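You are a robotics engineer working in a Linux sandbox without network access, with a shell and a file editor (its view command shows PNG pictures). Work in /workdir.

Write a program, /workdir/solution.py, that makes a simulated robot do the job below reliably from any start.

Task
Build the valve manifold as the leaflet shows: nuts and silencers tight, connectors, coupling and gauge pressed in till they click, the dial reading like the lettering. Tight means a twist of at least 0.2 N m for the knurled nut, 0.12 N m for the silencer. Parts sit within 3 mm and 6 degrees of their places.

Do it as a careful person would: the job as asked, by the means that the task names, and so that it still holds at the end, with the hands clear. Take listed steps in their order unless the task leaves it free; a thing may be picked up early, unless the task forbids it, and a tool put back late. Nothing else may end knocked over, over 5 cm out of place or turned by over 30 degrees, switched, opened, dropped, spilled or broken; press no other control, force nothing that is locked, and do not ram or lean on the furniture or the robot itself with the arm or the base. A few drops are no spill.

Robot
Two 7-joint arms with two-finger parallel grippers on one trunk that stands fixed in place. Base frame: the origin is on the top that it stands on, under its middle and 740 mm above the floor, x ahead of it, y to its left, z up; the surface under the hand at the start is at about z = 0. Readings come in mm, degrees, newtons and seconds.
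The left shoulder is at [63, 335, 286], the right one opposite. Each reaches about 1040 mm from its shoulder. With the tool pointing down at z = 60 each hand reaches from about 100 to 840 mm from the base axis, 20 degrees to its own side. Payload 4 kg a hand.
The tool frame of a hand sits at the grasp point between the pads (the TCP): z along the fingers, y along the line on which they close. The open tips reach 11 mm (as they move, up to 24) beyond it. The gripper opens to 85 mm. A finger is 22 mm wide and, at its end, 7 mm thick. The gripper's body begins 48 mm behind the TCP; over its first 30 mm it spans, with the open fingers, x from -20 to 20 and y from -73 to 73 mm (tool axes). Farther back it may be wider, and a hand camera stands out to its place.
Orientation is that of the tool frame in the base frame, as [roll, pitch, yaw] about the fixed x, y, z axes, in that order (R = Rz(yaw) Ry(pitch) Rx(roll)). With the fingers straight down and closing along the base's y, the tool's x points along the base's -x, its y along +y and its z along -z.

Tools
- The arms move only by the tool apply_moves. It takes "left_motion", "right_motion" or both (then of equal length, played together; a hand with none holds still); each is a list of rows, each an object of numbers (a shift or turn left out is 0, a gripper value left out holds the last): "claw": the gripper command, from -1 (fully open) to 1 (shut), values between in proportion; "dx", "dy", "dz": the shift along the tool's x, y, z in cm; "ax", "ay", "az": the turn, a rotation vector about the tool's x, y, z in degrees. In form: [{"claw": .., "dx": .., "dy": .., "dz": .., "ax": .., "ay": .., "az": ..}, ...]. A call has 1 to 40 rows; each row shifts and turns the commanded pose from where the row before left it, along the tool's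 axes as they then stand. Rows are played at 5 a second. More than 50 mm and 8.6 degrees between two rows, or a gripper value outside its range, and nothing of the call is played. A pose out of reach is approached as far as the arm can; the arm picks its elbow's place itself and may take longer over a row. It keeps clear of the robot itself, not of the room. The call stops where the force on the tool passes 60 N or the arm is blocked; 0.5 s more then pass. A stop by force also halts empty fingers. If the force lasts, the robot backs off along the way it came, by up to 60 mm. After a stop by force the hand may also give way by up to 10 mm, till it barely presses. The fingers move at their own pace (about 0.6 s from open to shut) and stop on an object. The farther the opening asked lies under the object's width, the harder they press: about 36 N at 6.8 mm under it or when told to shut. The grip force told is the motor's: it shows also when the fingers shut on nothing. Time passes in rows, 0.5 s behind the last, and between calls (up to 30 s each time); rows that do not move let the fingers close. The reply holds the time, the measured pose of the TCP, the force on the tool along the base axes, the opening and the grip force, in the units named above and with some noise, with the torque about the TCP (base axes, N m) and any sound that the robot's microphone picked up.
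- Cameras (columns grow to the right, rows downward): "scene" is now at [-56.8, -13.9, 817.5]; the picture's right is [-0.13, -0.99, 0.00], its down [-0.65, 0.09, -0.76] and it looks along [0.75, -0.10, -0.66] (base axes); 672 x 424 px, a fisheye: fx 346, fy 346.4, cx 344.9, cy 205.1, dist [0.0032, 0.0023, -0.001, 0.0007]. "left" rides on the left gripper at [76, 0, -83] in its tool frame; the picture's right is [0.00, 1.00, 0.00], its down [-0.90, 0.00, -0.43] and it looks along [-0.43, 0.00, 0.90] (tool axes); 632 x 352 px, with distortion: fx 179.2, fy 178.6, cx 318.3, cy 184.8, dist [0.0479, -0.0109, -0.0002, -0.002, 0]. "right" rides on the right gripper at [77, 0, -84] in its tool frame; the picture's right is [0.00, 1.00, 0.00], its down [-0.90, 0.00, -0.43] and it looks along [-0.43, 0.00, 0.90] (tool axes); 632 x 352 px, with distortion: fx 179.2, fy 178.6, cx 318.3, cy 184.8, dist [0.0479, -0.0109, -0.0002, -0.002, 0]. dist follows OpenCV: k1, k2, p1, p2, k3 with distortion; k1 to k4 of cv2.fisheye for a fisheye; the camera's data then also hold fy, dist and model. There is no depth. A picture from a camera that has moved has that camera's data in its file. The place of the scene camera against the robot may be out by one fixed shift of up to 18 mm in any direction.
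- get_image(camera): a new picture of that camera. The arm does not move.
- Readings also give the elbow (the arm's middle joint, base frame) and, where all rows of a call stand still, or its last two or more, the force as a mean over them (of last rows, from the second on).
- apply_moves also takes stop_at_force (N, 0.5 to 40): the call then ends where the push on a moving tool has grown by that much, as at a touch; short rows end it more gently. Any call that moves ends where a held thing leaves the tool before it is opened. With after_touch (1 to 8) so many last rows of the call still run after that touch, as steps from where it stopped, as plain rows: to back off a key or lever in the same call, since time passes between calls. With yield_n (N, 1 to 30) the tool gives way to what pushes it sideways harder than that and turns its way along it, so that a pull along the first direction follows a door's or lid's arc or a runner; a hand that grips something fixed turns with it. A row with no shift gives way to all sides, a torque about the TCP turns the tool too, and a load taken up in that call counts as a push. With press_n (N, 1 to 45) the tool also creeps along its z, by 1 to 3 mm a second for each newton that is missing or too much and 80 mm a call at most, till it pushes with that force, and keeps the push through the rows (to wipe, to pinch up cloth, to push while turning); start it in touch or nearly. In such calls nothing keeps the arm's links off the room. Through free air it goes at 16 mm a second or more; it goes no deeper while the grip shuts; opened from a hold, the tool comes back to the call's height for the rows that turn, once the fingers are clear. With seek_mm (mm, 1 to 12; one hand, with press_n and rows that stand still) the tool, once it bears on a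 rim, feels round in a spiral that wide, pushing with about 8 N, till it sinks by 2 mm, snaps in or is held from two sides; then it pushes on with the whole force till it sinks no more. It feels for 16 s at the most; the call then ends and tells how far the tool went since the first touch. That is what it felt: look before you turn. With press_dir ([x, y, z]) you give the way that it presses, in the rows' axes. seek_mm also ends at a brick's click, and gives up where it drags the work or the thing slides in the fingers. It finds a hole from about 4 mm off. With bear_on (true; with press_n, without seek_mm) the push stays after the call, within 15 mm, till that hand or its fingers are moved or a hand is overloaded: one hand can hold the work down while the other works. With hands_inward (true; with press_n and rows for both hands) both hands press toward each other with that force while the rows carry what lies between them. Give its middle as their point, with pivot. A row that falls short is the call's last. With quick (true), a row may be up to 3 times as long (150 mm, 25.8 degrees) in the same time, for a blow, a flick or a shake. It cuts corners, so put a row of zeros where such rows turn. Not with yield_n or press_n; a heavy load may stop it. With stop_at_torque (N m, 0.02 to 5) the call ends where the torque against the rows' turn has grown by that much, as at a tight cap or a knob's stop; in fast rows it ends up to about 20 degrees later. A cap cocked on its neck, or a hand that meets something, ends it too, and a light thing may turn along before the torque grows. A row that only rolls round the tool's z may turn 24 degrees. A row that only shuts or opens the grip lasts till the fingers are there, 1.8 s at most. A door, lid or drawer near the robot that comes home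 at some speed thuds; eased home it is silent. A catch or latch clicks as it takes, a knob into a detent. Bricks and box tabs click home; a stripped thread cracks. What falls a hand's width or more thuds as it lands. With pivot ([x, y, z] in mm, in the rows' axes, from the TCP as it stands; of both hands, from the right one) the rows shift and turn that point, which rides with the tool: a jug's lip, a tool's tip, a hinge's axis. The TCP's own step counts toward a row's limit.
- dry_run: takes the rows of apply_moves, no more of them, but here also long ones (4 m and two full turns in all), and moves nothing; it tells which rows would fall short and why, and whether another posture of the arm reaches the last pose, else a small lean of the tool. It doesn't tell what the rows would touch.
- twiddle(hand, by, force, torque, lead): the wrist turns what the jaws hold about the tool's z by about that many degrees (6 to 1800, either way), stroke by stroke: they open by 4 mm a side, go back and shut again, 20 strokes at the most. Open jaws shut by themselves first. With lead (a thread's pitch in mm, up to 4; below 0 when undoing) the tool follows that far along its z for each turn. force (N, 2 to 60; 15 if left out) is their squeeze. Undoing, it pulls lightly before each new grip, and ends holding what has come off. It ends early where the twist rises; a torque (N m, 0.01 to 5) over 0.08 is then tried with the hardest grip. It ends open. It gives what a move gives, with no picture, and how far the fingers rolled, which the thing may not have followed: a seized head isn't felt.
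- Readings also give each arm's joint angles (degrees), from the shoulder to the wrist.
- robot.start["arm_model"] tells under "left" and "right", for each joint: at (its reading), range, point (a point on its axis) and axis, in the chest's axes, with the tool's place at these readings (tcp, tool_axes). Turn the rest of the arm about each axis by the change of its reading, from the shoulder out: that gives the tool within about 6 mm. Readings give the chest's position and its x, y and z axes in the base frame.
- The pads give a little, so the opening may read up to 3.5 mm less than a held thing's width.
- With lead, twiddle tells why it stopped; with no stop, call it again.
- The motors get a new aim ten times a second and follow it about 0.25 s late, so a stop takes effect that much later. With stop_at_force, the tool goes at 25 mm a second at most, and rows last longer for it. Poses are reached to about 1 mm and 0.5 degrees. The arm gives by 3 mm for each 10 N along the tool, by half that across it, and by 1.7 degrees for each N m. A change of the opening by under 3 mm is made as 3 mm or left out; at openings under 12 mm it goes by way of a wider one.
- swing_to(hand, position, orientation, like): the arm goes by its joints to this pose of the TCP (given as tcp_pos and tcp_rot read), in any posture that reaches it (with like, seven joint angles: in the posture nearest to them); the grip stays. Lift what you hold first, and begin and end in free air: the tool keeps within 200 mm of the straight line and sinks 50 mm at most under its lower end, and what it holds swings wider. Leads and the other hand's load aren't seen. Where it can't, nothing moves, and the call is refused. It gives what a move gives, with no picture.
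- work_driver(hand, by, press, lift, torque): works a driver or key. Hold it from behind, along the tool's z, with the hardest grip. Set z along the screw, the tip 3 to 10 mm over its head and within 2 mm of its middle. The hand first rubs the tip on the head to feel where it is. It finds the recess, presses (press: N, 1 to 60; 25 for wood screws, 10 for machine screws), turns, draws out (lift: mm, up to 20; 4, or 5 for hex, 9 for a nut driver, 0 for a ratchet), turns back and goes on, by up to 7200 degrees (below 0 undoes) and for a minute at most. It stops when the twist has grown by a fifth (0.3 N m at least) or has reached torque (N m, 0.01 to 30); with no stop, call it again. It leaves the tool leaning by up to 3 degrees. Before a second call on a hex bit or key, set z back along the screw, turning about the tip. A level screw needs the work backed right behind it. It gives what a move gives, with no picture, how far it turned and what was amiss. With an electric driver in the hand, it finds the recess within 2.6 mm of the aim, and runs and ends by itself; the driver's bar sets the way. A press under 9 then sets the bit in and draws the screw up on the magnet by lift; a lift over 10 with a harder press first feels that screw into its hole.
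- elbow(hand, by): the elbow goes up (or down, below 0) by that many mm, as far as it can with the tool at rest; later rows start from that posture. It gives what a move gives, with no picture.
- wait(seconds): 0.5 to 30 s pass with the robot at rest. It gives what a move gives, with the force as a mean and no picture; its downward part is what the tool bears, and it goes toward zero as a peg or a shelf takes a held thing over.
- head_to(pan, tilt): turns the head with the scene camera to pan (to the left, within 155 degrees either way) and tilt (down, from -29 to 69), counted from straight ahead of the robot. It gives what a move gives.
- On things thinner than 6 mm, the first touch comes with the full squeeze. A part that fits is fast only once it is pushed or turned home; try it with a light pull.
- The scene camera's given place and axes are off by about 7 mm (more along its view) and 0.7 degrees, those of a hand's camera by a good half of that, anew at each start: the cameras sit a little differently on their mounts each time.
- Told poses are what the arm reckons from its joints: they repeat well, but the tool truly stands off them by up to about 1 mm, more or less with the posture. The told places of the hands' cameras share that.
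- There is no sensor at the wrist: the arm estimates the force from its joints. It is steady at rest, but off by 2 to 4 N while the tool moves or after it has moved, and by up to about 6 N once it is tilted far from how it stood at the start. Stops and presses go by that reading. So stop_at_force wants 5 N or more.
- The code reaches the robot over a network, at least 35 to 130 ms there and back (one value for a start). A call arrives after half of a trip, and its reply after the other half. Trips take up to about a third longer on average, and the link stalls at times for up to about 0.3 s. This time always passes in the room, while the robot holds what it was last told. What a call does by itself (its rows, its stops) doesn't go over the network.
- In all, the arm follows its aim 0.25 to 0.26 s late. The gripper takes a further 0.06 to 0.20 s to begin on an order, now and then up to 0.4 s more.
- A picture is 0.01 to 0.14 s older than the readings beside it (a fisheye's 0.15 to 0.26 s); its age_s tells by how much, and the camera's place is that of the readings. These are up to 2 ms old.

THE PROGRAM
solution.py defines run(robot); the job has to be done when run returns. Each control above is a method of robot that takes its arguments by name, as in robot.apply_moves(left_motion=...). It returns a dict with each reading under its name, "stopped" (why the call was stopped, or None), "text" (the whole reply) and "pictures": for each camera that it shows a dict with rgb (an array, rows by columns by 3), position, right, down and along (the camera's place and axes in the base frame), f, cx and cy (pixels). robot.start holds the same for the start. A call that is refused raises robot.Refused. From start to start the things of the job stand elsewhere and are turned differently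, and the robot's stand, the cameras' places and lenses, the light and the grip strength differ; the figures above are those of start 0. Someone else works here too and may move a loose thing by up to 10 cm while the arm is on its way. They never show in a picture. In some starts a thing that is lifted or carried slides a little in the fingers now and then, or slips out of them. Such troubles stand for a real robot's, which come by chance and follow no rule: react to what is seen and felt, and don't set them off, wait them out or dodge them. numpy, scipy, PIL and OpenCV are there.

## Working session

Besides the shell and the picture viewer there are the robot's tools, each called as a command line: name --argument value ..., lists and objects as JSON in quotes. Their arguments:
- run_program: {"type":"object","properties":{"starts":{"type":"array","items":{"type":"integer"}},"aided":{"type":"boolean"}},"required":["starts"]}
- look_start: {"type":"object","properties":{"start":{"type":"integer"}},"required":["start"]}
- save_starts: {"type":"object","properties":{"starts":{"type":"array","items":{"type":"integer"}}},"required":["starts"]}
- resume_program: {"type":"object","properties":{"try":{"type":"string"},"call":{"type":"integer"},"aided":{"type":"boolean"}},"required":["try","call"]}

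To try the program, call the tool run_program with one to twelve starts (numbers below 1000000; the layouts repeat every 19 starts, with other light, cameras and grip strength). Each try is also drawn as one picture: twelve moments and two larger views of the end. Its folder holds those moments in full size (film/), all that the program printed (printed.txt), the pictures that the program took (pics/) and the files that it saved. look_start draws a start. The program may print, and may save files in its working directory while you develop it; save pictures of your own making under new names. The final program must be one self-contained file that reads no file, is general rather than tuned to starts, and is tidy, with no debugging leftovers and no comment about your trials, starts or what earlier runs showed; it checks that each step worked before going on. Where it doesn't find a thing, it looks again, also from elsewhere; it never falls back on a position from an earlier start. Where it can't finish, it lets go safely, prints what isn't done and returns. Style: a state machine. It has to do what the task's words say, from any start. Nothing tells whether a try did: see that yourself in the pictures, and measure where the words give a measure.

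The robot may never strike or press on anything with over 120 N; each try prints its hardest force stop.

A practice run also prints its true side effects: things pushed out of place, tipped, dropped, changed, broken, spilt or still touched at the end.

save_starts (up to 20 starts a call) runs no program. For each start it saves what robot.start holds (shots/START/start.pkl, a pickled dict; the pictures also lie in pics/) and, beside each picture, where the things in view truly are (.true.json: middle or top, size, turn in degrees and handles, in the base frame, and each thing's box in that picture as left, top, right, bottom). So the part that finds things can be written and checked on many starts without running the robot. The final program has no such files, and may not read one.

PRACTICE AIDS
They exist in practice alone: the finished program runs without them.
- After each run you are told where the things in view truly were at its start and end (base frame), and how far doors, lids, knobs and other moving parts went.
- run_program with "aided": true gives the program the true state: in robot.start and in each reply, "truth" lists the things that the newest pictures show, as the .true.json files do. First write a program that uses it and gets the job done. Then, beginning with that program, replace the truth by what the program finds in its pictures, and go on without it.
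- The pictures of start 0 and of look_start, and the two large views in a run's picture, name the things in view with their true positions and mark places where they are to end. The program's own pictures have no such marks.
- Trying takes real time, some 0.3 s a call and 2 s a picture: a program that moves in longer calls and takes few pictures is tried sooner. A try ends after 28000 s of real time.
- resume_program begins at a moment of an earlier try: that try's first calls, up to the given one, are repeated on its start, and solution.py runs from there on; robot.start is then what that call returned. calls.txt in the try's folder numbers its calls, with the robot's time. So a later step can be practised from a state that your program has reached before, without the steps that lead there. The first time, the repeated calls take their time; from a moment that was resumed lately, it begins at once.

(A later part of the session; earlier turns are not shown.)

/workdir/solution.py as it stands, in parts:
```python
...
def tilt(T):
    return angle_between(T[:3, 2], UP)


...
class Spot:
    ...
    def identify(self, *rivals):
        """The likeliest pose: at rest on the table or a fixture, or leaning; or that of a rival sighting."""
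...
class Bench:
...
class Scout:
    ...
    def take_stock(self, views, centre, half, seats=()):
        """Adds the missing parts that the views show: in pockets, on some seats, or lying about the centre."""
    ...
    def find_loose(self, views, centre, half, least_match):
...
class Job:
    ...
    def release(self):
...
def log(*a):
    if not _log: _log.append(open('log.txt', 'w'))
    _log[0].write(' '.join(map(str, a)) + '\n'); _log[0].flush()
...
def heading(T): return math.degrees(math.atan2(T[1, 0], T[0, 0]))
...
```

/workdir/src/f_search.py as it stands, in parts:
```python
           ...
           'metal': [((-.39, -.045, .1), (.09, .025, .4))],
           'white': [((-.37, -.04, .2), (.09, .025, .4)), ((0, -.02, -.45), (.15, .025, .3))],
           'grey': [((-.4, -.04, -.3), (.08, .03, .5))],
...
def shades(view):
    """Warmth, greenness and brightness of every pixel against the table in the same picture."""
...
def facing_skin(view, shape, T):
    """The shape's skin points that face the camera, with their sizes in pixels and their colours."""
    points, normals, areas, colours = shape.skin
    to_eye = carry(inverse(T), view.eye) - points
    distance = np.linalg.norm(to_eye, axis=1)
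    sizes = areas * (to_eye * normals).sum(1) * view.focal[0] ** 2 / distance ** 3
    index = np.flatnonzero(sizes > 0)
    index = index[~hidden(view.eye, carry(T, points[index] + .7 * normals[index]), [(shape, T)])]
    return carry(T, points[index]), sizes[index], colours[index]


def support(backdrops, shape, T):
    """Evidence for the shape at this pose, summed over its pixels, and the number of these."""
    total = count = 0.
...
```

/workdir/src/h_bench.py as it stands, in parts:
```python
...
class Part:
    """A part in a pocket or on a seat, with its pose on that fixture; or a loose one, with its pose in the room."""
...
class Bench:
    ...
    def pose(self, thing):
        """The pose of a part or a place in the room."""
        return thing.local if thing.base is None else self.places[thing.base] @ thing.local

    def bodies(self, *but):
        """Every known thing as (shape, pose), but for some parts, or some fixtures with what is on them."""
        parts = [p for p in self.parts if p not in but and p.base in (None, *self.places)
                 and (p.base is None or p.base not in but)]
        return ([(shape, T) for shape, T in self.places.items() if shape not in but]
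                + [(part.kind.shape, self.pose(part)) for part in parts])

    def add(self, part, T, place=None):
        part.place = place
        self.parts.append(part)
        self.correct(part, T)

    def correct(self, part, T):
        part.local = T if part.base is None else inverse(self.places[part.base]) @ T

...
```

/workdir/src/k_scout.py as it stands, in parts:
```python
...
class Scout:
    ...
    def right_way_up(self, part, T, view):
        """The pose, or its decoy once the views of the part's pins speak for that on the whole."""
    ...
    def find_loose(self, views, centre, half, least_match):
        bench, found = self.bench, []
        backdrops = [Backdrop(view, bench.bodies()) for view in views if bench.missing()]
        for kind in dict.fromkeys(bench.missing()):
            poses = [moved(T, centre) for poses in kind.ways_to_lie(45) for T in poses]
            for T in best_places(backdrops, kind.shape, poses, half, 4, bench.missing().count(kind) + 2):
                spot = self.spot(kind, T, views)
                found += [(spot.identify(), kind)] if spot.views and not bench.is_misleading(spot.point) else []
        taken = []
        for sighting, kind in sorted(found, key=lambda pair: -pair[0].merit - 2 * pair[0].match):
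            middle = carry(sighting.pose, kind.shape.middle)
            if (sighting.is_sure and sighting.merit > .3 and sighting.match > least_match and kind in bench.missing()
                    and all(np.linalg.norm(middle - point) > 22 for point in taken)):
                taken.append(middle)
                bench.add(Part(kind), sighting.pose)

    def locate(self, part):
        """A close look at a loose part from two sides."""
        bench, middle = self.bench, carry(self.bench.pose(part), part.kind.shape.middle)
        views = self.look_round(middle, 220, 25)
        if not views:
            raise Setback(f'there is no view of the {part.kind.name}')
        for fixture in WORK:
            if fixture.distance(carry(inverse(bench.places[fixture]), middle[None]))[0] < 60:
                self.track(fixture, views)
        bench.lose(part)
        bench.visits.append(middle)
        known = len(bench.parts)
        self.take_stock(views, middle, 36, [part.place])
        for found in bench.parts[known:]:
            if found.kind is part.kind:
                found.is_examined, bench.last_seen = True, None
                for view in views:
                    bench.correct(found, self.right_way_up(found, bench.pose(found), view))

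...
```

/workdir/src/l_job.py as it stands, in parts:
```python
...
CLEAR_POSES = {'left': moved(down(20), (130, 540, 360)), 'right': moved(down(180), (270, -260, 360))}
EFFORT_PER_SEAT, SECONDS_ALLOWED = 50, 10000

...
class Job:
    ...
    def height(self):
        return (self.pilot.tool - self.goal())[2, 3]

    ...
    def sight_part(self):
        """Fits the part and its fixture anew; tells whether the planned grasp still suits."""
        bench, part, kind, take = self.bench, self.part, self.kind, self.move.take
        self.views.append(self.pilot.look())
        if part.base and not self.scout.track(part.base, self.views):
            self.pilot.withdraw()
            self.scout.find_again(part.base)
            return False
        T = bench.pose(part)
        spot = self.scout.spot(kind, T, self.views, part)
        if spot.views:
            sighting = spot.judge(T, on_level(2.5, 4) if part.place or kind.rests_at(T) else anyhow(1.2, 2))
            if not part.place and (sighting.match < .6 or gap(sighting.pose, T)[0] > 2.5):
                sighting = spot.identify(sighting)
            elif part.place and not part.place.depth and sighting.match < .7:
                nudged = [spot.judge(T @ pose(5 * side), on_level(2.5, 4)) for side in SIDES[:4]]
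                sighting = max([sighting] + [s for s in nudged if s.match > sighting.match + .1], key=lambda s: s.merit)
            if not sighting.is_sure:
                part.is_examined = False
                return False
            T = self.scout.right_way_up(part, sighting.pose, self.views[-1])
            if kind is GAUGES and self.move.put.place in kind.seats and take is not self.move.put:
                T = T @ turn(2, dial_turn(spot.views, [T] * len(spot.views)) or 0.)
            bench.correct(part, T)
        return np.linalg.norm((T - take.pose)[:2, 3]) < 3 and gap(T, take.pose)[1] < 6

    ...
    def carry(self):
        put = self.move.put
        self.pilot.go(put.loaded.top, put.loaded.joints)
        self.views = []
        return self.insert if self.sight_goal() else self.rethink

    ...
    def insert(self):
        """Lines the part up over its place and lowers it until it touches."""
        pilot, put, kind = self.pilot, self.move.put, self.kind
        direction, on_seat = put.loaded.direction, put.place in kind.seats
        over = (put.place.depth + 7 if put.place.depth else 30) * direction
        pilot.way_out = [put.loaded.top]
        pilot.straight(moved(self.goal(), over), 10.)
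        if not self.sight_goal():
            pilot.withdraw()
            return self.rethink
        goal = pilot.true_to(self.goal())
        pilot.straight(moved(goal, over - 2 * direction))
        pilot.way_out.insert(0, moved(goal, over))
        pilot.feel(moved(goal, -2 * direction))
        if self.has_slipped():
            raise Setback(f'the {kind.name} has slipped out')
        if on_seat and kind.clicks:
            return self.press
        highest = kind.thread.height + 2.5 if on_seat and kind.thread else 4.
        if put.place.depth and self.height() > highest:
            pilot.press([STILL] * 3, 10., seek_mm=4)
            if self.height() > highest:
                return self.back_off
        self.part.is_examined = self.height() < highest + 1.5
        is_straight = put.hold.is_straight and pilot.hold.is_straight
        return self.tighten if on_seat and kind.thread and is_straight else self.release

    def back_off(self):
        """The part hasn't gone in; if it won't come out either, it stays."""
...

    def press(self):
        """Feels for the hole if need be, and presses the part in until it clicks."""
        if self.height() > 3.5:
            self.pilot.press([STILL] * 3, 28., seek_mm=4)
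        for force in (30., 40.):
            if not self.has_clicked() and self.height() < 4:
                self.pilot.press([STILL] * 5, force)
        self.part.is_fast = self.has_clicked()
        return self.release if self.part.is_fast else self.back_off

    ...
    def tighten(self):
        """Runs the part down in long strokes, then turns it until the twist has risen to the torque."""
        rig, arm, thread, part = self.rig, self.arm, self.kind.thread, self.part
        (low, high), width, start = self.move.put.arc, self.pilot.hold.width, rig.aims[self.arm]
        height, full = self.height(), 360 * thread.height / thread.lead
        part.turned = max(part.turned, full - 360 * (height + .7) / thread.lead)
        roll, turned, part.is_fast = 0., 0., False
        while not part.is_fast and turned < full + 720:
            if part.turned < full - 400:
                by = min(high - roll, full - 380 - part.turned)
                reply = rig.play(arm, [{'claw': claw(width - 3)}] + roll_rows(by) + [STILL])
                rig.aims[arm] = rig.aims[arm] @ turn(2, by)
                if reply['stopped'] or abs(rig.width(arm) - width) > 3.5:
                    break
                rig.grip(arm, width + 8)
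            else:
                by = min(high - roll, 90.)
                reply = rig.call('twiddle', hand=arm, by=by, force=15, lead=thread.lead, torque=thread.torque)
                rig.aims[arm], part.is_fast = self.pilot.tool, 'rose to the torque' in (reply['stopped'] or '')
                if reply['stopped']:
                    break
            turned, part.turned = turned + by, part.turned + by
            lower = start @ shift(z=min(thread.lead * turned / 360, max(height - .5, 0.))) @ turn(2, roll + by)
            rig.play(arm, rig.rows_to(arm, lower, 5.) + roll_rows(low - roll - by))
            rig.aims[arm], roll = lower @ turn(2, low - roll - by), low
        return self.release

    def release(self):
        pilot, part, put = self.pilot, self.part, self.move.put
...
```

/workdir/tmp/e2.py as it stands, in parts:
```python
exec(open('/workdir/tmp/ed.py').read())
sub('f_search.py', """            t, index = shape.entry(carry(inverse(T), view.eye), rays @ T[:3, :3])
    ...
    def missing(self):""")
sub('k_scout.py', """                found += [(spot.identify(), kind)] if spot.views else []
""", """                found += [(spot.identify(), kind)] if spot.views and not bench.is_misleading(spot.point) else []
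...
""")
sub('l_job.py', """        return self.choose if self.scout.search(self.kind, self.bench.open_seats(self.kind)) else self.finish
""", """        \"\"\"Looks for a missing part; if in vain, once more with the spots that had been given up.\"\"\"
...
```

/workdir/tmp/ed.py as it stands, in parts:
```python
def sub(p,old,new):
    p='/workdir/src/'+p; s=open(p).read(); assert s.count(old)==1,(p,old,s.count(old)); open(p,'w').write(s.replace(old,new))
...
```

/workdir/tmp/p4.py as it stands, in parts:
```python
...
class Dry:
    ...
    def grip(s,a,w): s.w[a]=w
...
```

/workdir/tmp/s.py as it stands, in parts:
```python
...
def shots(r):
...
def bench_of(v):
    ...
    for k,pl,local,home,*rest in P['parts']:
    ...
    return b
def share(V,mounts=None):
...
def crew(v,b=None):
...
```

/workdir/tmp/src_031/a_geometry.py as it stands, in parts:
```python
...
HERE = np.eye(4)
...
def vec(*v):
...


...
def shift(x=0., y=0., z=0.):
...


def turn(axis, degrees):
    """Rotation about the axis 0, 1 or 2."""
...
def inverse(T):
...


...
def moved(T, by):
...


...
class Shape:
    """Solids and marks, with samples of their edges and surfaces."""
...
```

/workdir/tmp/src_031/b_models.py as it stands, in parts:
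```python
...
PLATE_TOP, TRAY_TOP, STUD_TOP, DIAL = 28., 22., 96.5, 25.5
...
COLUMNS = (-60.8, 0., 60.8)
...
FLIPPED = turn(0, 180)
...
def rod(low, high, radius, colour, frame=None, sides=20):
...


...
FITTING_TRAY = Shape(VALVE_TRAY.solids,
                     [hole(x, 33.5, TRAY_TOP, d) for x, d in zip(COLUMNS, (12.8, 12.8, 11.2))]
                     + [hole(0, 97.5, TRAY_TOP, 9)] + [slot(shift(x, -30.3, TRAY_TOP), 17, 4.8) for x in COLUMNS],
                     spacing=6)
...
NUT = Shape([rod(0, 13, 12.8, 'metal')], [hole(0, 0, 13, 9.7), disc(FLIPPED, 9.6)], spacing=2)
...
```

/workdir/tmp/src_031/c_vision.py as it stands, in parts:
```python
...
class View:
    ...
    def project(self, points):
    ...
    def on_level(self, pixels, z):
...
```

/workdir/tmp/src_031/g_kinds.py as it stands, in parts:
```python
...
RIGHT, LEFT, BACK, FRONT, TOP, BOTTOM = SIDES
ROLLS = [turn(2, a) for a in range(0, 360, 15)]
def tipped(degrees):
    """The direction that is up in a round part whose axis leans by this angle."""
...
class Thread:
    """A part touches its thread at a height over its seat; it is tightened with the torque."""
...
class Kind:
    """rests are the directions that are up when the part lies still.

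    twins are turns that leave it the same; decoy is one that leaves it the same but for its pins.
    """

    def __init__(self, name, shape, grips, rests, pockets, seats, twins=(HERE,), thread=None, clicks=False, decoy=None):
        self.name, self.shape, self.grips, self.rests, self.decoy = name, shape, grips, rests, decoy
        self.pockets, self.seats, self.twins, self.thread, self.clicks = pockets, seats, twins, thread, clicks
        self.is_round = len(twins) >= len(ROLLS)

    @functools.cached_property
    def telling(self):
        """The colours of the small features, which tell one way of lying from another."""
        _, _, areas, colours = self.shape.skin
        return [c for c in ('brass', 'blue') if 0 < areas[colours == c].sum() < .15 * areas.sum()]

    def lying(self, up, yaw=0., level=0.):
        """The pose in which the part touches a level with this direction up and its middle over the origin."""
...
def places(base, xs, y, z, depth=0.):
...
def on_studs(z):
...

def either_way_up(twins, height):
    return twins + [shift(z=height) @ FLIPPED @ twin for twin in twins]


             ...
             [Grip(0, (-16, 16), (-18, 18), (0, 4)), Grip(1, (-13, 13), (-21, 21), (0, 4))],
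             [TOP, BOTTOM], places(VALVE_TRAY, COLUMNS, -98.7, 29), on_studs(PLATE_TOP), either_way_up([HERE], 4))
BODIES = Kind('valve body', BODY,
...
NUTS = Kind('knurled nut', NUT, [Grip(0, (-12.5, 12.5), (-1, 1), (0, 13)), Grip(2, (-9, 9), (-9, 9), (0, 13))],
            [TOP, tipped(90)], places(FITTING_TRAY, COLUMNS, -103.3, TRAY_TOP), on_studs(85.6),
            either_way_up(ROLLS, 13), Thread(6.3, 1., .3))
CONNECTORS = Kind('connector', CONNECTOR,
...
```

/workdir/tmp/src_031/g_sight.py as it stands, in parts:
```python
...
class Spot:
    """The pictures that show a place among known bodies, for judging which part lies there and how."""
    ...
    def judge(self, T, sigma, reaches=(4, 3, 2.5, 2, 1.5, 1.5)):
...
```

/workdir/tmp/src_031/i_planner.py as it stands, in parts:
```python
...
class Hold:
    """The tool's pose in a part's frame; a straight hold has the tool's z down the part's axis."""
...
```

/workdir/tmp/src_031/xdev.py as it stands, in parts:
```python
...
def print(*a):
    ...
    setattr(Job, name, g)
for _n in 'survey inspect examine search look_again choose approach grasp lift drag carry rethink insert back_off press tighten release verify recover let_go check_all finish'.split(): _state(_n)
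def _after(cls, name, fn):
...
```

```bash
cd /workdir; cp -r src tmp/src_032; cat tmp/ed.py; grep -n "'metal'" src/*.py | cut -c1-150; cat > tmp/q1.py <<'E'
exec(open('/workdir/tmp/s.py').read())
S=shots('032_start206')
T=moved(NUTS.lying(tipped(90),0),(327,-6,0))
for i in (120,121,132,133,134,137,138):
    v=S[i]; b=bench_of(v); b.parts=[p for p in b.parts if p.place]
    best=None
    sp=Spot(NUTS,vec(326.5,-6,12.5),[v],b.bodies())
    for yaw in (57,62,70,77):
        s=sp.judge(moved(NUTS.lying(tipped(90),yaw),(326.3,-5.8,0)),on_level(1.5,4))
        if best is None or s.match>best.match: best=s
    P,n,a,c=NUT.skin; T=best.pose; e=carry(inverse(T),v.eye)-P; k=(e*n).sum(1)>0
    m=(2*(e*n).sum(1)[:,None]*n-e)@T[2,:3]/np.linalg.norm(e,axis=1)
    F=shades(v); px=v.project(carry(T,P)).round().astype(int); f=F[px[:,1].clip(0,351),px[:,0].clip(0,631)]
    print(i,round(best.match,2),round(best.colour,2),[ (lo,int(q.sum()),np.median(f[q],0).round(2).tolist()) for lo in (-1,-.5,0,.5) for q in [k&(m>lo)&(m<=lo+.5)&(c=='metal')] if q.sum()>3])
E
python tmp/q1.py
```

```text
def sub(p,old,new):
    p='/workdir/src/'+p; s=open(p).read(); assert s.count(old)==1,(p,old,s.count(old)); open(p,'w').write(s.replace(old,new))
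def between(p,a,b,new):
    p='/workdir/src/'+p; s=open(p).read(); i=s.index(a); j=s.index(b,i) if b else len(s); open(p,'w').write(s[:i]+new+s[j:])
src/b_models.py:22:PLATE = Shape([block((-130, 130), (-55, 55), (0, PLATE_TOP), 'metal', corner=1)]
src/b_models.py:25:              + [rod(PLATE_TOP, 39.5, 2.2, 'metal', shift(x, 35), 8) for x in STUDS],
src/b_models.py:38:              rod(22, 28.5, 2, 'metal', shift(0, 13), 8), rod(21, 31, 5, 'brass', shift(z=11.3) @ FORWARD, 12)],
src/b_models.py:43:NUT = Shape([rod(0, 13, 12.8, 'metal')], [hole(0, 0, 13, 9.7), disc(FLIPPED, 9.6)], spacing=2)
src/b_models.py:51:COUPLING = Shape([rod(0, 20, 9, 'black'), rod(20, 24, 8.4, 'blue'), rod(-13, 0, 4.6, 'metal', sides=12)],
src/f_search.py:10:           'metal': [((-.39, -.045, .1), (.09, .025, .4))],
120 0.85 0.3 [(-1, 68, [0.019999999552965164, -0.009999999776482582, -0.5899999737739563]), (-0.5, 10, [-0.07999999821186066, -0.029999999329447746, -0.3799999952316284]), (0, 10, [-0.2199999988079071, -0.03999999910593033, -0.1899999976158142]), (0.5, 15, [-0.3100000023841858, -0.03999999910593033, 0.029999999329447746])]
121 0.93 0.4 [(-1, 68, [0.019999999552965164, -0.009999999776482582, -0.4099999964237213]), (-0.5, 10, [-0.07000000029802322, -0.019999999552965164, -0.3100000023841858]), (0, 10, [-0.27000001072883606, -0.03999999910593033, 0.1599999964237213]), (0.5, 15, [-0.3499999940395355, -0.05000000074505806, 0.33000001311302185])]
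132 0.84 -1.57 [(-1, 68, [0.12999999523162842, 0.009999999776482582, -0.28999999165534973]), (-0.5, 15, [-0.10000000149011612, -0.019999999552965164, -0.2800000011920929]), (0, 10, [-0.23999999463558197, -0.029999999329447746, 0.019999999552965164]), (0.5, 10, [-0.25, -0.029999999329447746, -0.0])]
133 0.92 -0.17 [(-1, 68, [0.07999999821186066, 0.0, -0.6899999976158142]), (-0.5, 10, [-0.07000000029802322, -0.019999999552965164, -0.38999998569488525]), (0, 10, [-0.20999999344348907, -0.03999999910593033, -0.03999999910593033]), (0.5, 15, [-0.3400000035762787, -0.05000000074505806, 0.14000000059604645])]
134 0.64 -1.41 [(-1, 63, [0.09000000357627869, 0.0, -0.8399999737739563]), (-0.5, 10, [-0.07000000029802322, -0.019999999552965164, -0.4000000059604645]), (0, 10, [-0.1599999964237213, -0.019999999552965164, -0.30000001192092896]), (0.5, 15, [-0.20000000298023224, -0.029999999329447746, -0.2800000011920929])]
137 0.92 -0.27 [(-1, 68, [0.07999999821186066, 0.009999999776482582, -0.6600000262260437]), (-0.5, 10, [-0.07000000029802322, -0.019999999552965164, -0.3700000047683716]), (0, 10, [-0.23000000417232513, -0.029999999329447746, -0.03999999910593033]), (0.5, 15, [-0.33000001311302185, -0.03999999910593033, 0.11999999731779099])]
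138 0.69 -1.32 [(-1, 63, [0.07999999821186066, 0.0, -0.8600000143051147]), (-0.5, 10, [-0.05000000074505806, -0.009999999776482582, -0.5400000214576721]), (0, 10, [-0.14000000059604645, -0.029999999329447746, -0.2800000011920929]), (0.5, 15, [-0.20000000298023224, -0.029999999329447746, -0.3400000035762787])]
```

```bash
cd /workdir; cat > tmp/e1.py <<'E'
exec(open('/workdir/tmp/ed.py').read())
sub('b_models.py',"NUT = Shape([rod(0, 13, 12.8, 'metal')]","NUT = Shape([rod(0, 13, 12.8, 'chrome')]")
sub('f_search.py',"""           'white': [""","""           'chrome': [((-.39, -.045, .1), (.09, .025, .4))],
           'mirror': [((-.39, -.045, .1), (.09, .025, .4)), ((.03, 0, -.5), (.1, .025, .4))],
           'white': [""")
sub('f_search.py','''    """The shape's skin points that face the camera, with their sizes in pixels and their colours."""
    points, normals, areas, colours = shape.skin
    to_eye = carry(inverse(T), view.eye) - points
    distance = np.linalg.norm(to_eye, axis=1)
    sizes = areas * (to_eye * normals).sum(1) * view.focal[0] ** 2 / distance ** 3
    index = np.flatnonzero(sizes > 0)
''','''    """The shape's skin points that face the camera, with their sizes in pixels and their colours.

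    Chrome mirrors the table where it throws the line of sight downward.
    """
    points, normals, areas, colours = shape.skin
    to_eye = carry(inverse(T), view.eye) - points
    distance, facing = np.linalg.norm(to_eye, axis=1), (to_eye * normals).sum(1)
    rise = (2 * facing[:, None] * normals - to_eye) @ T[2, :3] / distance
    colours = np.where((colours == 'chrome') & (rise < .2), 'mirror', colours)
    sizes = areas * facing * view.focal[0] ** 2 / distance ** 3
    index = np.flatnonzero(sizes > 0)
''')
sub('g_kinds.py','''    twins are turns that leave it the same; decoy is one that leaves it the same but for its pins.
    """

    def __init__(self, name, shape, grips, rests, pockets, seats, twins=(HERE,), thread=None, clicks=False, decoy=None):
        self.name, self.shape, self.grips, self.rests, self.decoy = name, shape, grips, rests, decoy
        self.pockets, self.seats, self.twins, self.thread, self.clicks = pockets, seats, twins, thread, clicks
        self.is_round = len(twins) >= len(ROLLS)
''','''    twins are turns that leave it the same; decoy is one that leaves it the same but for its pins,
    and double is one that leaves its looks the same but puts its thread the wrong way round.
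    """

    def __init__(self, name, shape, grips, rests, pockets, seats, twins=(HERE,), thread=None, clicks=False,
                 decoy=None, double=None):
        self.name, self.shape, self.grips, self.rests, self.pockets = name, shape, grips, rests, pockets
        self.seats, self.twins, self.thread, self.clicks = seats, twins, thread, clicks
        self.decoy, self.double, self.is_round = decoy, double, twins is ROLLS

    def like(self, T, before):
        """A pose or its double, whichever points more as the part did before."""
        return T @ self.double if self.double is not None and T[:3, 2] @ before[:3, 2] < 0 else T
''')
sub('g_kinds.py','''def either_way_up(twins, height):
    return twins + [shift(z=height) @ FLIPPED @ twin for twin in twins]
''','''def upside_down(height):
    return shift(z=height) @ FLIPPED
''')
sub('g_kinds.py',"on_studs(PLATE_TOP), either_way_up([HERE], 4))","on_studs(PLATE_TOP), [HERE, upside_down(4)])")
sub('g_kinds.py','''            [TOP, tipped(90)], places(FITTING_TRAY, COLUMNS, -103.3, TRAY_TOP), on_studs(85.6),
            either_way_up(ROLLS, 13), Thread(6.3, 1., .3))''','''            [TOP, tipped(90), BOTTOM], places(FITTING_TRAY, COLUMNS, -103.3, TRAY_TOP), on_studs(85.6),
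            ROLLS, Thread(6.3, 1., .3), double=upside_down(13))''')
sub('k_scout.py',"                bench.add(Part(kind), sighting.pose)","                bench.add(Part(kind), kind.like(sighting.pose, HERE))")
sub('k_scout.py','''                found.is_examined, bench.last_seen = True, None
''','''                found.is_examined, bench.last_seen = True, None
                bench.correct(found, part.kind.like(bench.pose(found), bench.pose(part)))
''')
sub('l_job.py',"T = self.scout.right_way_up(part, sighting.pose, self.views[-1])","T = self.scout.right_way_up(part, kind.like(sighting.pose, T), self.views[-1])")
sub('l_job.py','''        if on_seat and kind.clicks:
            return self.press
''','''        if on_seat and kind.clicks:
            return self.press
        if on_seat and kind.double is not None and self.height() < 2.5:
            return self.take_off
''')
sub('l_job.py','''    def press(self):
''','''    def take_off(self):
        """A nut that finds no thread is upside down; it comes off its stud to be turned over."""
        pilot, hold = self.pilot, self.pilot.hold
        self.rig.grip(self.arm, 0)
        state = self.back_off()
        if state == self.rethink:
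            pilot.hold, self.part.turned = Hold(hold.shape, self.kind.double @ hold.tool, hold.width), 0.
        return state

    def press(self):
''')
sub('l_job.py','''            rig.aims[arm], roll = lower @ turn(2, low - roll - by), low
        return self.release
''','''            rig.aims[arm], roll = lower @ turn(2, low - roll - by), low
        is_loose = not part.is_fast and part.turned > full + 1400
        return self.take_off if is_loose and self.kind.double is not None else self.release
''')
sub('l_job.py','SECONDS_ALLOWED = 50, 10000','SECONDS_ALLOWED = 50, 6000')
sub('xdev.py',"insert back_off press","insert back_off take_off press")
E
python tmp/e1.py; grep -n "colours\|'metal'\|\.colour" src/[a-e]_*.py src/g_sight.py src/k_scout.py | cut -c1-170 | head -30; cat build.sh; head -8 tmp/dev.py; sed -n 175,230p src/k_scout.py
```

```text
src/a_geometry.py:134:        self.colour, self.rings = colour, rings
src/a_geometry.py:229:        self.frame, self.outline, self.colour = frame, np.array(outline, float), colour
src/a_geometry.py:280:        """Points of the outer surface with their normals, areas and colours."""
src/a_geometry.py:282:        colours = np.concatenate([[s.colour] * len(points) for s, points in zip(self.solids, samples)]).astype('U8')
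src/a_geometry.py:285:        samples, colours = samples[outside], colours[outside]
src/a_geometry.py:287:            colours[mark.covers(samples[:, :3])] = mark.colour
src/a_geometry.py:288:        return samples[:, :3], samples[:, 3:6], samples[:, 6], colours
src/a_geometry.py:307:    return Shape([Solid(s.rings, s.colour, T) for shape, T in bodies for s in shape.solids],
src/a_geometry.py:308:                 [Mark(T @ m.frame, m.outline, m.colour) for shape, T in bodies for m in shape.marks], spacing)
src/b_models.py:22:PLATE = Shape([block((-130, 130), (-55, 55), (0, PLATE_TOP), 'metal', corner=1)]
src/b_models.py:25:              + [rod(PLATE_TOP, 39.5, 2.2, 'metal', shift(x, 35), 8) for x in STUDS],
src/b_models.py:38:              rod(22, 28.5, 2, 'metal', shift(0, 13), 8), rod(21, 31, 5, 'brass', shift(z=11.3) @ FORWARD, 12)],
src/b_models.py:51:COUPLING = Shape([rod(0, 20, 9, 'black'), rod(20, 24, 8.4, 'blue'), rod(-13, 0, 4.6, 'metal', sides=12)],
src/g_sight.py:24:    """A pose of a part, with how well the colours (about -3 to 3) and the edges (0 to 1) bear it out."""
src/g_sight.py:27:        self.pose, self.colour, self.match, self.merit = T, colour, match, merit
src/g_sight.py:47:        """Evidence of the colours, less a penalty if the part would float or sink into something."""
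src/g_sight.py:100:    colours, lead = shades(view)[y, x] * (1, 1.5, .35), 0.
src/g_sight.py:104:            contrast = np.percentile(np.linalg.norm(colours[tuple(near.T)] - colours[tuple(pixel)], axis=1), 15)
src/g_sight.py:105:            unlike_blue = (colours[tuple(pixel)][0] + 1.15) / .1
#!/bin/sh
# usage: build.sh [time limit]  -> development build ; build.sh final -> the plain program
cd /workdir
cat src/[a-l]_*.py > solution.py
[ "$1" = final ] || { echo "LIMIT = ${1:-9000}" >> solution.py; cat src/xdev.py >> solution.py; }
python -m pyflakes solution.py 2>/dev/null; python -c "import ast;ast.parse(open('solution.py').read())"; wc -l solution.py
import sys,pickle,time,glob,os
import numpy as np
np.set_printoptions(precision=2,suppress=True,linewidth=170)
for f in sorted(glob.glob('/workdir/src/[a-l]_*.py')): exec(compile(open(f).read(),f,'exec'))
def heading(T): return math.degrees(math.atan2(T[1, 0], T[0, 0]))
def rpy(a): return Rotation.from_euler('xyz',a,degrees=True).as_matrix()
def mkview(s,mounts):
    if 'png' in s['pic'] and 'rgb' not in s['pic']: s['pic']['rgb']=cv2.imdecode(s['pic']['png'],1)
                    self.track(fixture, views)
            if views:
                self.take_stock(views, target, 170, seats)
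            if bench.missing().count(kind) < count:
                bench.last_seen = None
                return True
        return False

    def measure_hold(self, view, take):
        """The held part's pose in the tool frame as a view shows it; None if it can't be made out.

        A picture tells little about shifts along the line of sight, so only a clear gain counts as a slide.
        A part slides downward; only one that lay loose may also sit deeper in the hand than planned.
        """
        hold, arm = self.pilot.hold, self.pilot.arm
        shape, held, tool = hold.shape, inverse(hold.tool), view.tools[arm]
        across = unit(np.cross(BACK, carry(held, shape.middle) - CAMERA))
        give = HOLD_PLAY * across / (HOLD_PLAY @ across ** 2)
        pivot = shift(z=tip_reach(hold.width) - 6)
        backdrop = Backdrop(view, self.bench.bodies(), carry(tool @ held, 60 * CUBE))
        size = max(support([backdrop], shape, tool @ held)[1], 100.)

        def fitted(slide, swing, sigma):
            T = moved(pivot @ turn(1, swing) @ inverse(pivot) @ held, slide)
            fit, = refine([Fit(shape, T, sigma, arm)], [view], (), (4, 3, 2, 2, 1.5, 1.5))
            error = (carry(fit.pose, shape.middle) - carry(T, shape.middle)) * (1, 0, 1)
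            doubt = .15 * slide.any() + .004 * np.linalg.norm(slide) + .025 * (error @ across) ** 2 + .1 * bool(swing)
            merit = fit.match + .25 * support([backdrop], shape, fit.in_room(view))[0] / size - doubt
            return merit, fit.match, moved(fit.pose, (error @ across) * give - error)

        falls = [unit(-T[2, :3] * (1, 0, 1)) for T in (tool, take.tool)]
        falls = falls[:1 + (angle_between(*falls) > 20)]
        lengths = [mm for mm in (-6, -3, 2.5, 5, 8, 11, 14, 17) if mm > 0 or take.place.base is None]
        slides = [0 * UP] + [mm * fall for fall in falls for mm in lengths]
        fits = [fitted(slide, 0, (1.5, 1.2, 1.5, 1.5, 1.5, .4)) for slide in slides]
        if max(match for _, match, _ in fits) < .55:
            fits += [fitted(mm * falls[0], swing, (2, 1.2, 2, 1.5, 5, .4))
                     for mm in (0, 5, 11) for swing in (-30, -14, 14, 30)]
        merit, match, T = max(fits, key=lambda fit: fit[0])
        view.load = [(shape, tool @ (T if merit > .3 else held))]
        return T if merit > .3 else None
```

```bash
cd /workdir; cat > tmp/q2.py <<'E'
exec(open('/workdir/tmp/s.py').read())
S=shots('032_start206')
for ids in ((118,119),(120,121),(133,134),(137,138),(141,142)):
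    V=share([S[i] for i in ids]); b=bench_of(V[-1]); b.parts=[p for p in b.parts if p.place]
    p,sc=crew(V[-1],b); t=time.time()
    n=len(b.parts); sc.take_stock(V,vec(327,-6,13),170 if ids[0]==118 else 36)
    print(ids,[(q.kind.name,carry(b.pose(q),q.kind.shape.middle),round(tilt(b.pose(q))),round(heading(b.pose(q)))) for q in b.parts[n:]],round(time.time()-t,1))
    s=Spot(NUTS,vec(327,-6,13),V,b.bodies(*b.parts[n:])).identify(); print('   ',round(s.colour,2),round(s.match,2),round(s.merit,2),s.is_sure)
v=S[132]; b=bench_of(v); part=[p for p in b.parts if p.kind is NUTS and not p.place][0]
s=Spot(NUTS,vec(327,-6,13),[v],b.bodies(part)).judge(b.pose(part),on_level(2.5,4)); print(s.colour,s.match,s.is_sure)
# upright nuts, and places without any
S=shots('032_start204')
for ids,pt in (((136,137),(204,-367,28)),((140,141),(231,-353,28)),((56,57),(250,-50,10)),((77,78),(250,-60,10)),((23,24),(300,-250,10))):
    V=share([S[i] for i in ids]); b=bench_of(V[-1]); 
    b.parts=[p for p in b.parts if p.place or p.kind is not NUTS]
    for q in [q for q in b.parts if q.kind is NUTS and q.place is NUTS.pockets[2]]: b.parts.remove(q)
    p,sc=crew(V[-1],b); n=len(b.parts); sc.find_loose(V,vec(pt[0],pt[1],0),170,0.); sc.find_loose(V,vec(pt[0],pt[1],25),170,0.)
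    print(ids,[(q.kind.name,carry(b.pose(q),q.kind.shape.middle),round(tilt(b.pose(q)))) for q in b.parts[n:]])
E
time python tmp/q2.py
cat > tmp/hack_flip.py <<'E'
_inspect0, _open0, _verify0 = Job.inspect, Bench.open_seats, Job.verify
def _inspect1(self):
    r = _inspect0(self)
    nuts = [p for p in self.bench.parts if p.kind is NUTS]
    k = int(self.rig.readings['time'] * 10) % 3
    for p in nuts: p.is_home = p is not nuts[k]
    nuts[k].local = nuts[k].local @ NUTS.double
    return r
_inspect1.__name__ = 'inspect'; Job.inspect = _inspect1
Bench.open_seats = lambda b, kind: _open0(b, kind) if kind is NUTS else []
def _tighten1(self):
    log('REACHED THE THREAD', self.height()); self.release(); return self.finish
Job.tighten = _tighten1
E
./build.sh 1500; cat tmp/hack_flip.py >> solution.py
```

```text
(118, 119) [('knurled nut', array([326.02,  -7.15,  12.88]), 90, 71)] 2.6
    1.79 0.81 2.12 True
(120, 121) [('knurled nut', array([326.61,  -6.11,  12.88]), 90, 64)] 1.9
    1.66 0.86 2.25 True
(133, 134) [('knurled nut', array([326.32,  -6.89,  12.88]), 90, -114)] 2.0
    1.21 0.69 1.85 True
(137, 138) [('knurled nut', array([326.52,  -6.59,  12.99]), 89, -116)] 1.9
    1.27 0.81 2.03 True
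(141, 142) [('knurled nut', array([326.62,  -6.73,  13.16]), 90, -116)] 2.0
    1.32 0.77 2.05 True
0.6510443982929501 0.7778367808888006 True
(136, 137) [('knurled nut', array([ 203.99, -366.67,   28.35]), 0), ('knurled nut', array([ 208.14, -462.28,   28.34]), 0)]
(140, 141) [('knurled nut', array([ 230.99, -353.1 ,   28.35]), 0), ('knurled nut', array([ 208.09, -462.09,   28.34]), 0)]
(56, 57) []
(77, 78) [('knurled nut', array([81.06,  2.43, 11.33]), 25)]
(23, 24) []
2868 solution.py
real	0m35.195s
user	0m45.988s
sys	0m1.110s
```

run_program --starts '[212,213,214,215]' --aided true

```text
start 212: the program ran to its end; ended at 378 s after 202 calls; force stops 0; side effects: none; picture: runs/033_start212/film.png
truly, at the start (base frame, mm): valve manifold middle [259.0, -194.0, 49.0], turned -48.0 degrees; seal plate middle [216.0, 178.0, 31.0], turned -80.0 degrees; valve body middle [289.0, 192.0, 37.0], turned -80.0 degrees; solenoid coil middle [386.0, 210.0, 38.0], turned -80.0 degrees; seal plate middle [227.0, 118.0, 31.0], turned -80.0 degrees; valve body middle [300.0, 132.0, 37.0], turned -80.0 degrees; solenoid coil middle [397.0, 150.0, 38.0], turned -80.0 degrees; seal plate middle [238.0, 58.0, 31.0], turned -80.0 degrees; valve body middle [311.0, 72.0, 37.0], turned -80.0 degrees; solenoid coil middle [408.0, 90.0, 38.0], turned -80.0 degrees; knurled nut middle [222.0, -439.0, 29.0], turned 180.0 degrees; coil connector middle [462.0, -401.0, 12.0], turned 159.0 degrees; knurled nut middle [222.0, -500.0, 29.0], turned 180.0 degrees; coil connector middle [288.0, -500.0, 31.0], turned -90.0 degrees; knurled nut middle [222.0, -561.0, 29.0], turned 180.0 degrees; coil connector middle [288.0, -561.0, 31.0], turned -90.0 degrees
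truly, at the end (base frame, mm): valve manifold middle [259.0, -194.0, 49.0], turned -48.0 degrees; seal plate middle [216.0, 178.0, 31.0], turned -80.0 degrees; valve body middle [289.0, 192.0, 37.0], turned -80.0 degrees; solenoid coil middle [386.0, 210.0, 38.0], turned -80.0 degrees; seal plate middle [227.0, 118.0, 31.0], turned -80.0 degrees; valve body middle [300.0, 132.0, 37.0], turned -80.0 degrees; solenoid coil middle [397.0, 150.0, 38.0], turned -80.0 degrees; seal plate middle [238.0, 58.0, 31.0], turned -80.0 degrees; valve body middle [311.0, 72.0, 37.0], turned -80.0 degrees; solenoid coil middle [408.0, 90.0, 38.0], turned -80.0 degrees; knurled nut middle [275.0, -179.0, 100.0], turned -8.0 degrees; coil connector middle [462.0, -401.0, 12.0], turned 159.0 degrees; knurled nut middle [222.0, -500.0, 29.0], turned 180.0 degrees; coil connector middle [288.0, -500.0, 31.0], turned -90.0 degrees; knurled nut middle [222.0, -561.0, 29.0], turned 180.0 degrees; coil connector middle [288.0, -561.0, 31.0], turned -90.0 degrees
t378 Not done: 3 x knurled nut

start 213: the program ran to its end; ended at 455 s after 240 calls; force stops 0; side effects: none; picture: runs/033_start213/film.png
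truly, at the start (base frame, mm): valve manifold middle [428.0, 308.0, 49.0], turned 5.0 degrees; seal plate middle [629.0, 613.0, 31.0], turned -137.0 degrees; valve body middle [680.0, 558.0, 37.0], turned -137.0 degrees; solenoid coil middle [747.0, 486.0, 38.0], turned -137.0 degrees; seal plate middle [584.0, 571.0, 31.0], turned -137.0 degrees; valve body middle [636.0, 516.0, 37.0], turned -137.0 degrees; solenoid coil middle [702.0, 444.0, 38.0], turned -137.0 degrees; seal plate middle [540.0, 529.0, 31.0], turned -137.0 degrees; valve body middle [591.0, 474.0, 37.0], turned -137.0 degrees; solenoid coil middle [658.0, 403.0, 38.0], turned -137.0 degrees; knurled nut middle [199.0, 157.0, 29.0], turned 138.0 degrees; coil connector middle [247.0, 113.0, 31.0], turned -132.0 degrees; knurled nut middle [158.0, 112.0, 29.0], turned 138.0 degrees; coil connector middle [374.0, 65.0, 12.0], turned 110.0 degrees; knurled nut middle [117.0, 67.0, 29.0], turned 138.0 degrees; coil connector middle [165.0, 22.0, 31.0], turned -132.0 degrees
truly, at the end (base frame, mm): valve manifold middle [428.0, 308.0, 49.0], turned 5.0 degrees; seal plate middle [629.0, 613.0, 31.0], turned -137.0 degrees; valve body middle [680.0, 558.0, 37.0], turned -137.0 degrees; solenoid coil middle [747.0, 486.0, 38.0], turned -137.0 degrees; seal plate middle [584.0, 571.0, 31.0], turned -137.0 degrees; valve body middle [636.0, 516.0, 37.0], turned -137.0 degrees; solenoid coil middle [702.0, 444.0, 38.0], turned -137.0 degrees; seal plate middle [540.0, 529.0, 31.0], turned -137.0 degrees; valve body middle [591.0, 474.0, 37.0], turned -137.0 degrees; solenoid coil middle [658.0, 403.0, 38.0], turned -137.0 degrees; knurled nut middle [368.0, 325.0, 90.0], turned 155.0 degrees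; coil connector middle [247.0, 113.0, 31.0], turned -132.0 degrees; knurled nut middle [158.0, 112.0, 29.0], turned 138.0 degrees; coil connector middle [374.0, 65.0, 12.0], turned 110.0 degrees; knurled nut middle [117.0, 67.0, 29.0], turned 138.0 degrees; coil connector middle [165.0, 22.0, 31.0], turned -132.0 degrees
t455 Not done: 3 x knurled nut

start 214: the program ran to its end; ended at 542 s after 276 calls; force stops 0; side effects: none; picture: runs/033_start214/film.png
truly, at the start (base frame, mm): valve manifold middle [224.0, 46.0, 49.0], turned -128.0 degrees; seal plate middle [184.0, 464.0, 31.0], turned -94.0 degrees; valve body middle [259.0, 459.0, 37.0], turned -94.0 degrees; solenoid coil middle [357.0, 453.0, 38.0], turned -94.0 degrees; seal plate middle [181.0, 403.0, 31.0], turned -94.0 degrees; valve body middle [255.0, 398.0, 37.0], turned -94.0 degrees; solenoid coil middle [353.0, 392.0, 38.0], turned -94.0 degrees; seal plate middle [177.0, 342.0, 31.0], turned -94.0 degrees; valve body middle [252.0, 337.0, 37.0], turned -94.0 degrees; solenoid coil middle [349.0, 331.0, 38.0], turned -94.0 degrees; knurled nut middle [172.0, -189.0, 29.0], turned 180.0 degrees; coil connector middle [238.0, -189.0, 31.0], turned -90.0 degrees; knurled nut middle [172.0, -250.0, 29.0], turned 180.0 degrees; coil connector middle [445.0, -202.0, 12.0], turned 123.0 degrees; knurled nut middle [172.0, -311.0, 29.0], turned 180.0 degrees; coil connector middle [445.0, -330.0, 12.0], turned -66.0 degrees
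truly, at the end (base frame, mm): valve manifold middle [225.0, 46.0, 49.0], turned -128.0 degrees; seal plate middle [184.0, 464.0, 31.0], turned -94.0 degrees; valve body middle [259.0, 459.0, 37.0], turned -94.0 degrees; solenoid coil middle [357.0, 453.0, 38.0], turned -94.0 degrees; seal plate middle [181.0, 403.0, 31.0], turned -94.0 degrees; valve body middle [255.0, 398.0, 37.0], turned -94.0 degrees; solenoid coil middle [353.0, 392.0, 38.0], turned -94.0 degrees; seal plate middle [177.0, 342.0, 31.0], turned -94.0 degrees; valve body middle [252.0, 337.0, 37.0], turned -94.0 degrees; solenoid coil middle [349.0, 331.0, 38.0], turned -94.0 degrees; knurled nut middle [172.0, -189.0, 29.0], turned 180.0 degrees; coil connector middle [238.0, -189.0, 31.0], turned -90.0 degrees; knurled nut middle [172.0, -250.0, 29.0], turned 180.0 degrees; coil connector middle [445.0, -202.0, 12.0], turned 123.0 degrees; knurled nut middle [278.0, 78.0, 100.0], turned -68.0 degrees; coil connector middle [445.0, -330.0, 12.0], turned -66.0 degrees
t542 Not done: 3 x knurled nut

start 215: the program ran to its end; ended at 586 s after 276 calls; force stops 0; side effects: none; picture: runs/033_start215/film.png
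truly, at the start (base frame, mm): valve manifold middle [480.0, 303.0, 49.0], turned 93.0 degrees; seal plate middle [619.0, 602.0, 31.0], turned -129.0 degrees; valve body middle [678.0, 555.0, 37.0], turned -129.0 degrees; solenoid coil middle [754.0, 494.0, 38.0], turned -129.0 degrees; seal plate middle [581.0, 554.0, 31.0], turned -129.0 degrees; valve body middle [640.0, 508.0, 37.0], turned -129.0 degrees; solenoid coil middle [716.0, 447.0, 38.0], turned -129.0 degrees; seal plate middle [543.0, 507.0, 31.0], turned -129.0 degrees; valve body middle [602.0, 460.0, 37.0], turned -129.0 degrees; solenoid coil middle [678.0, 399.0, 38.0], turned -129.0 degrees; knurled nut middle [200.0, 169.0, 29.0], turned 135.0 degrees; coil connector middle [247.0, 122.0, 31.0], turned -135.0 degrees; knurled nut middle [157.0, 126.0, 29.0], turned 135.0 degrees; coil connector middle [385.0, 47.0, 12.0], turned 164.0 degrees; knurled nut middle [114.0, 83.0, 29.0], turned 135.0 degrees; coil connector middle [128.0, -25.0, 19.0], turned 108.0 degrees
truly, at the end (base frame, mm): valve manifold middle [480.0, 303.0, 49.0], turned 93.0 degrees; seal plate middle [619.0, 602.0, 31.0], turned -129.0 degrees; valve body middle [678.0, 555.0, 37.0], turned -129.0 degrees; solenoid coil middle [754.0, 494.0, 38.0], turned -129.0 degrees; seal plate middle [581.0, 554.0, 31.0], turned -129.0 degrees; valve body middle [640.0, 508.0, 37.0], turned -129.0 degrees; solenoid coil middle [716.0, 447.0, 38.0], turned -129.0 degrees; seal plate middle [543.0, 507.0, 31.0], turned -129.0 degrees; valve body middle [602.0, 460.0, 37.0], turned -129.0 degrees; solenoid coil middle [678.0, 399.0, 38.0], turned -129.0 degrees; knurled nut middle [461.0, 244.0, 100.0], turned -162.0 degrees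; coil connector middle [247.0, 122.0, 31.0], turned -135.0 degrees; knurled nut middle [157.0, 126.0, 29.0], turned 135.0 degrees; coil connector middle [385.0, 47.0, 12.0], turned 164.0 degrees; knurled nut middle [114.0, 83.0, 29.0], turned 135.0 degrees; coil connector middle [128.0, -25.0, 19.0], turned 108.0 degrees
t586 Not done: 3 x knurled nut
```

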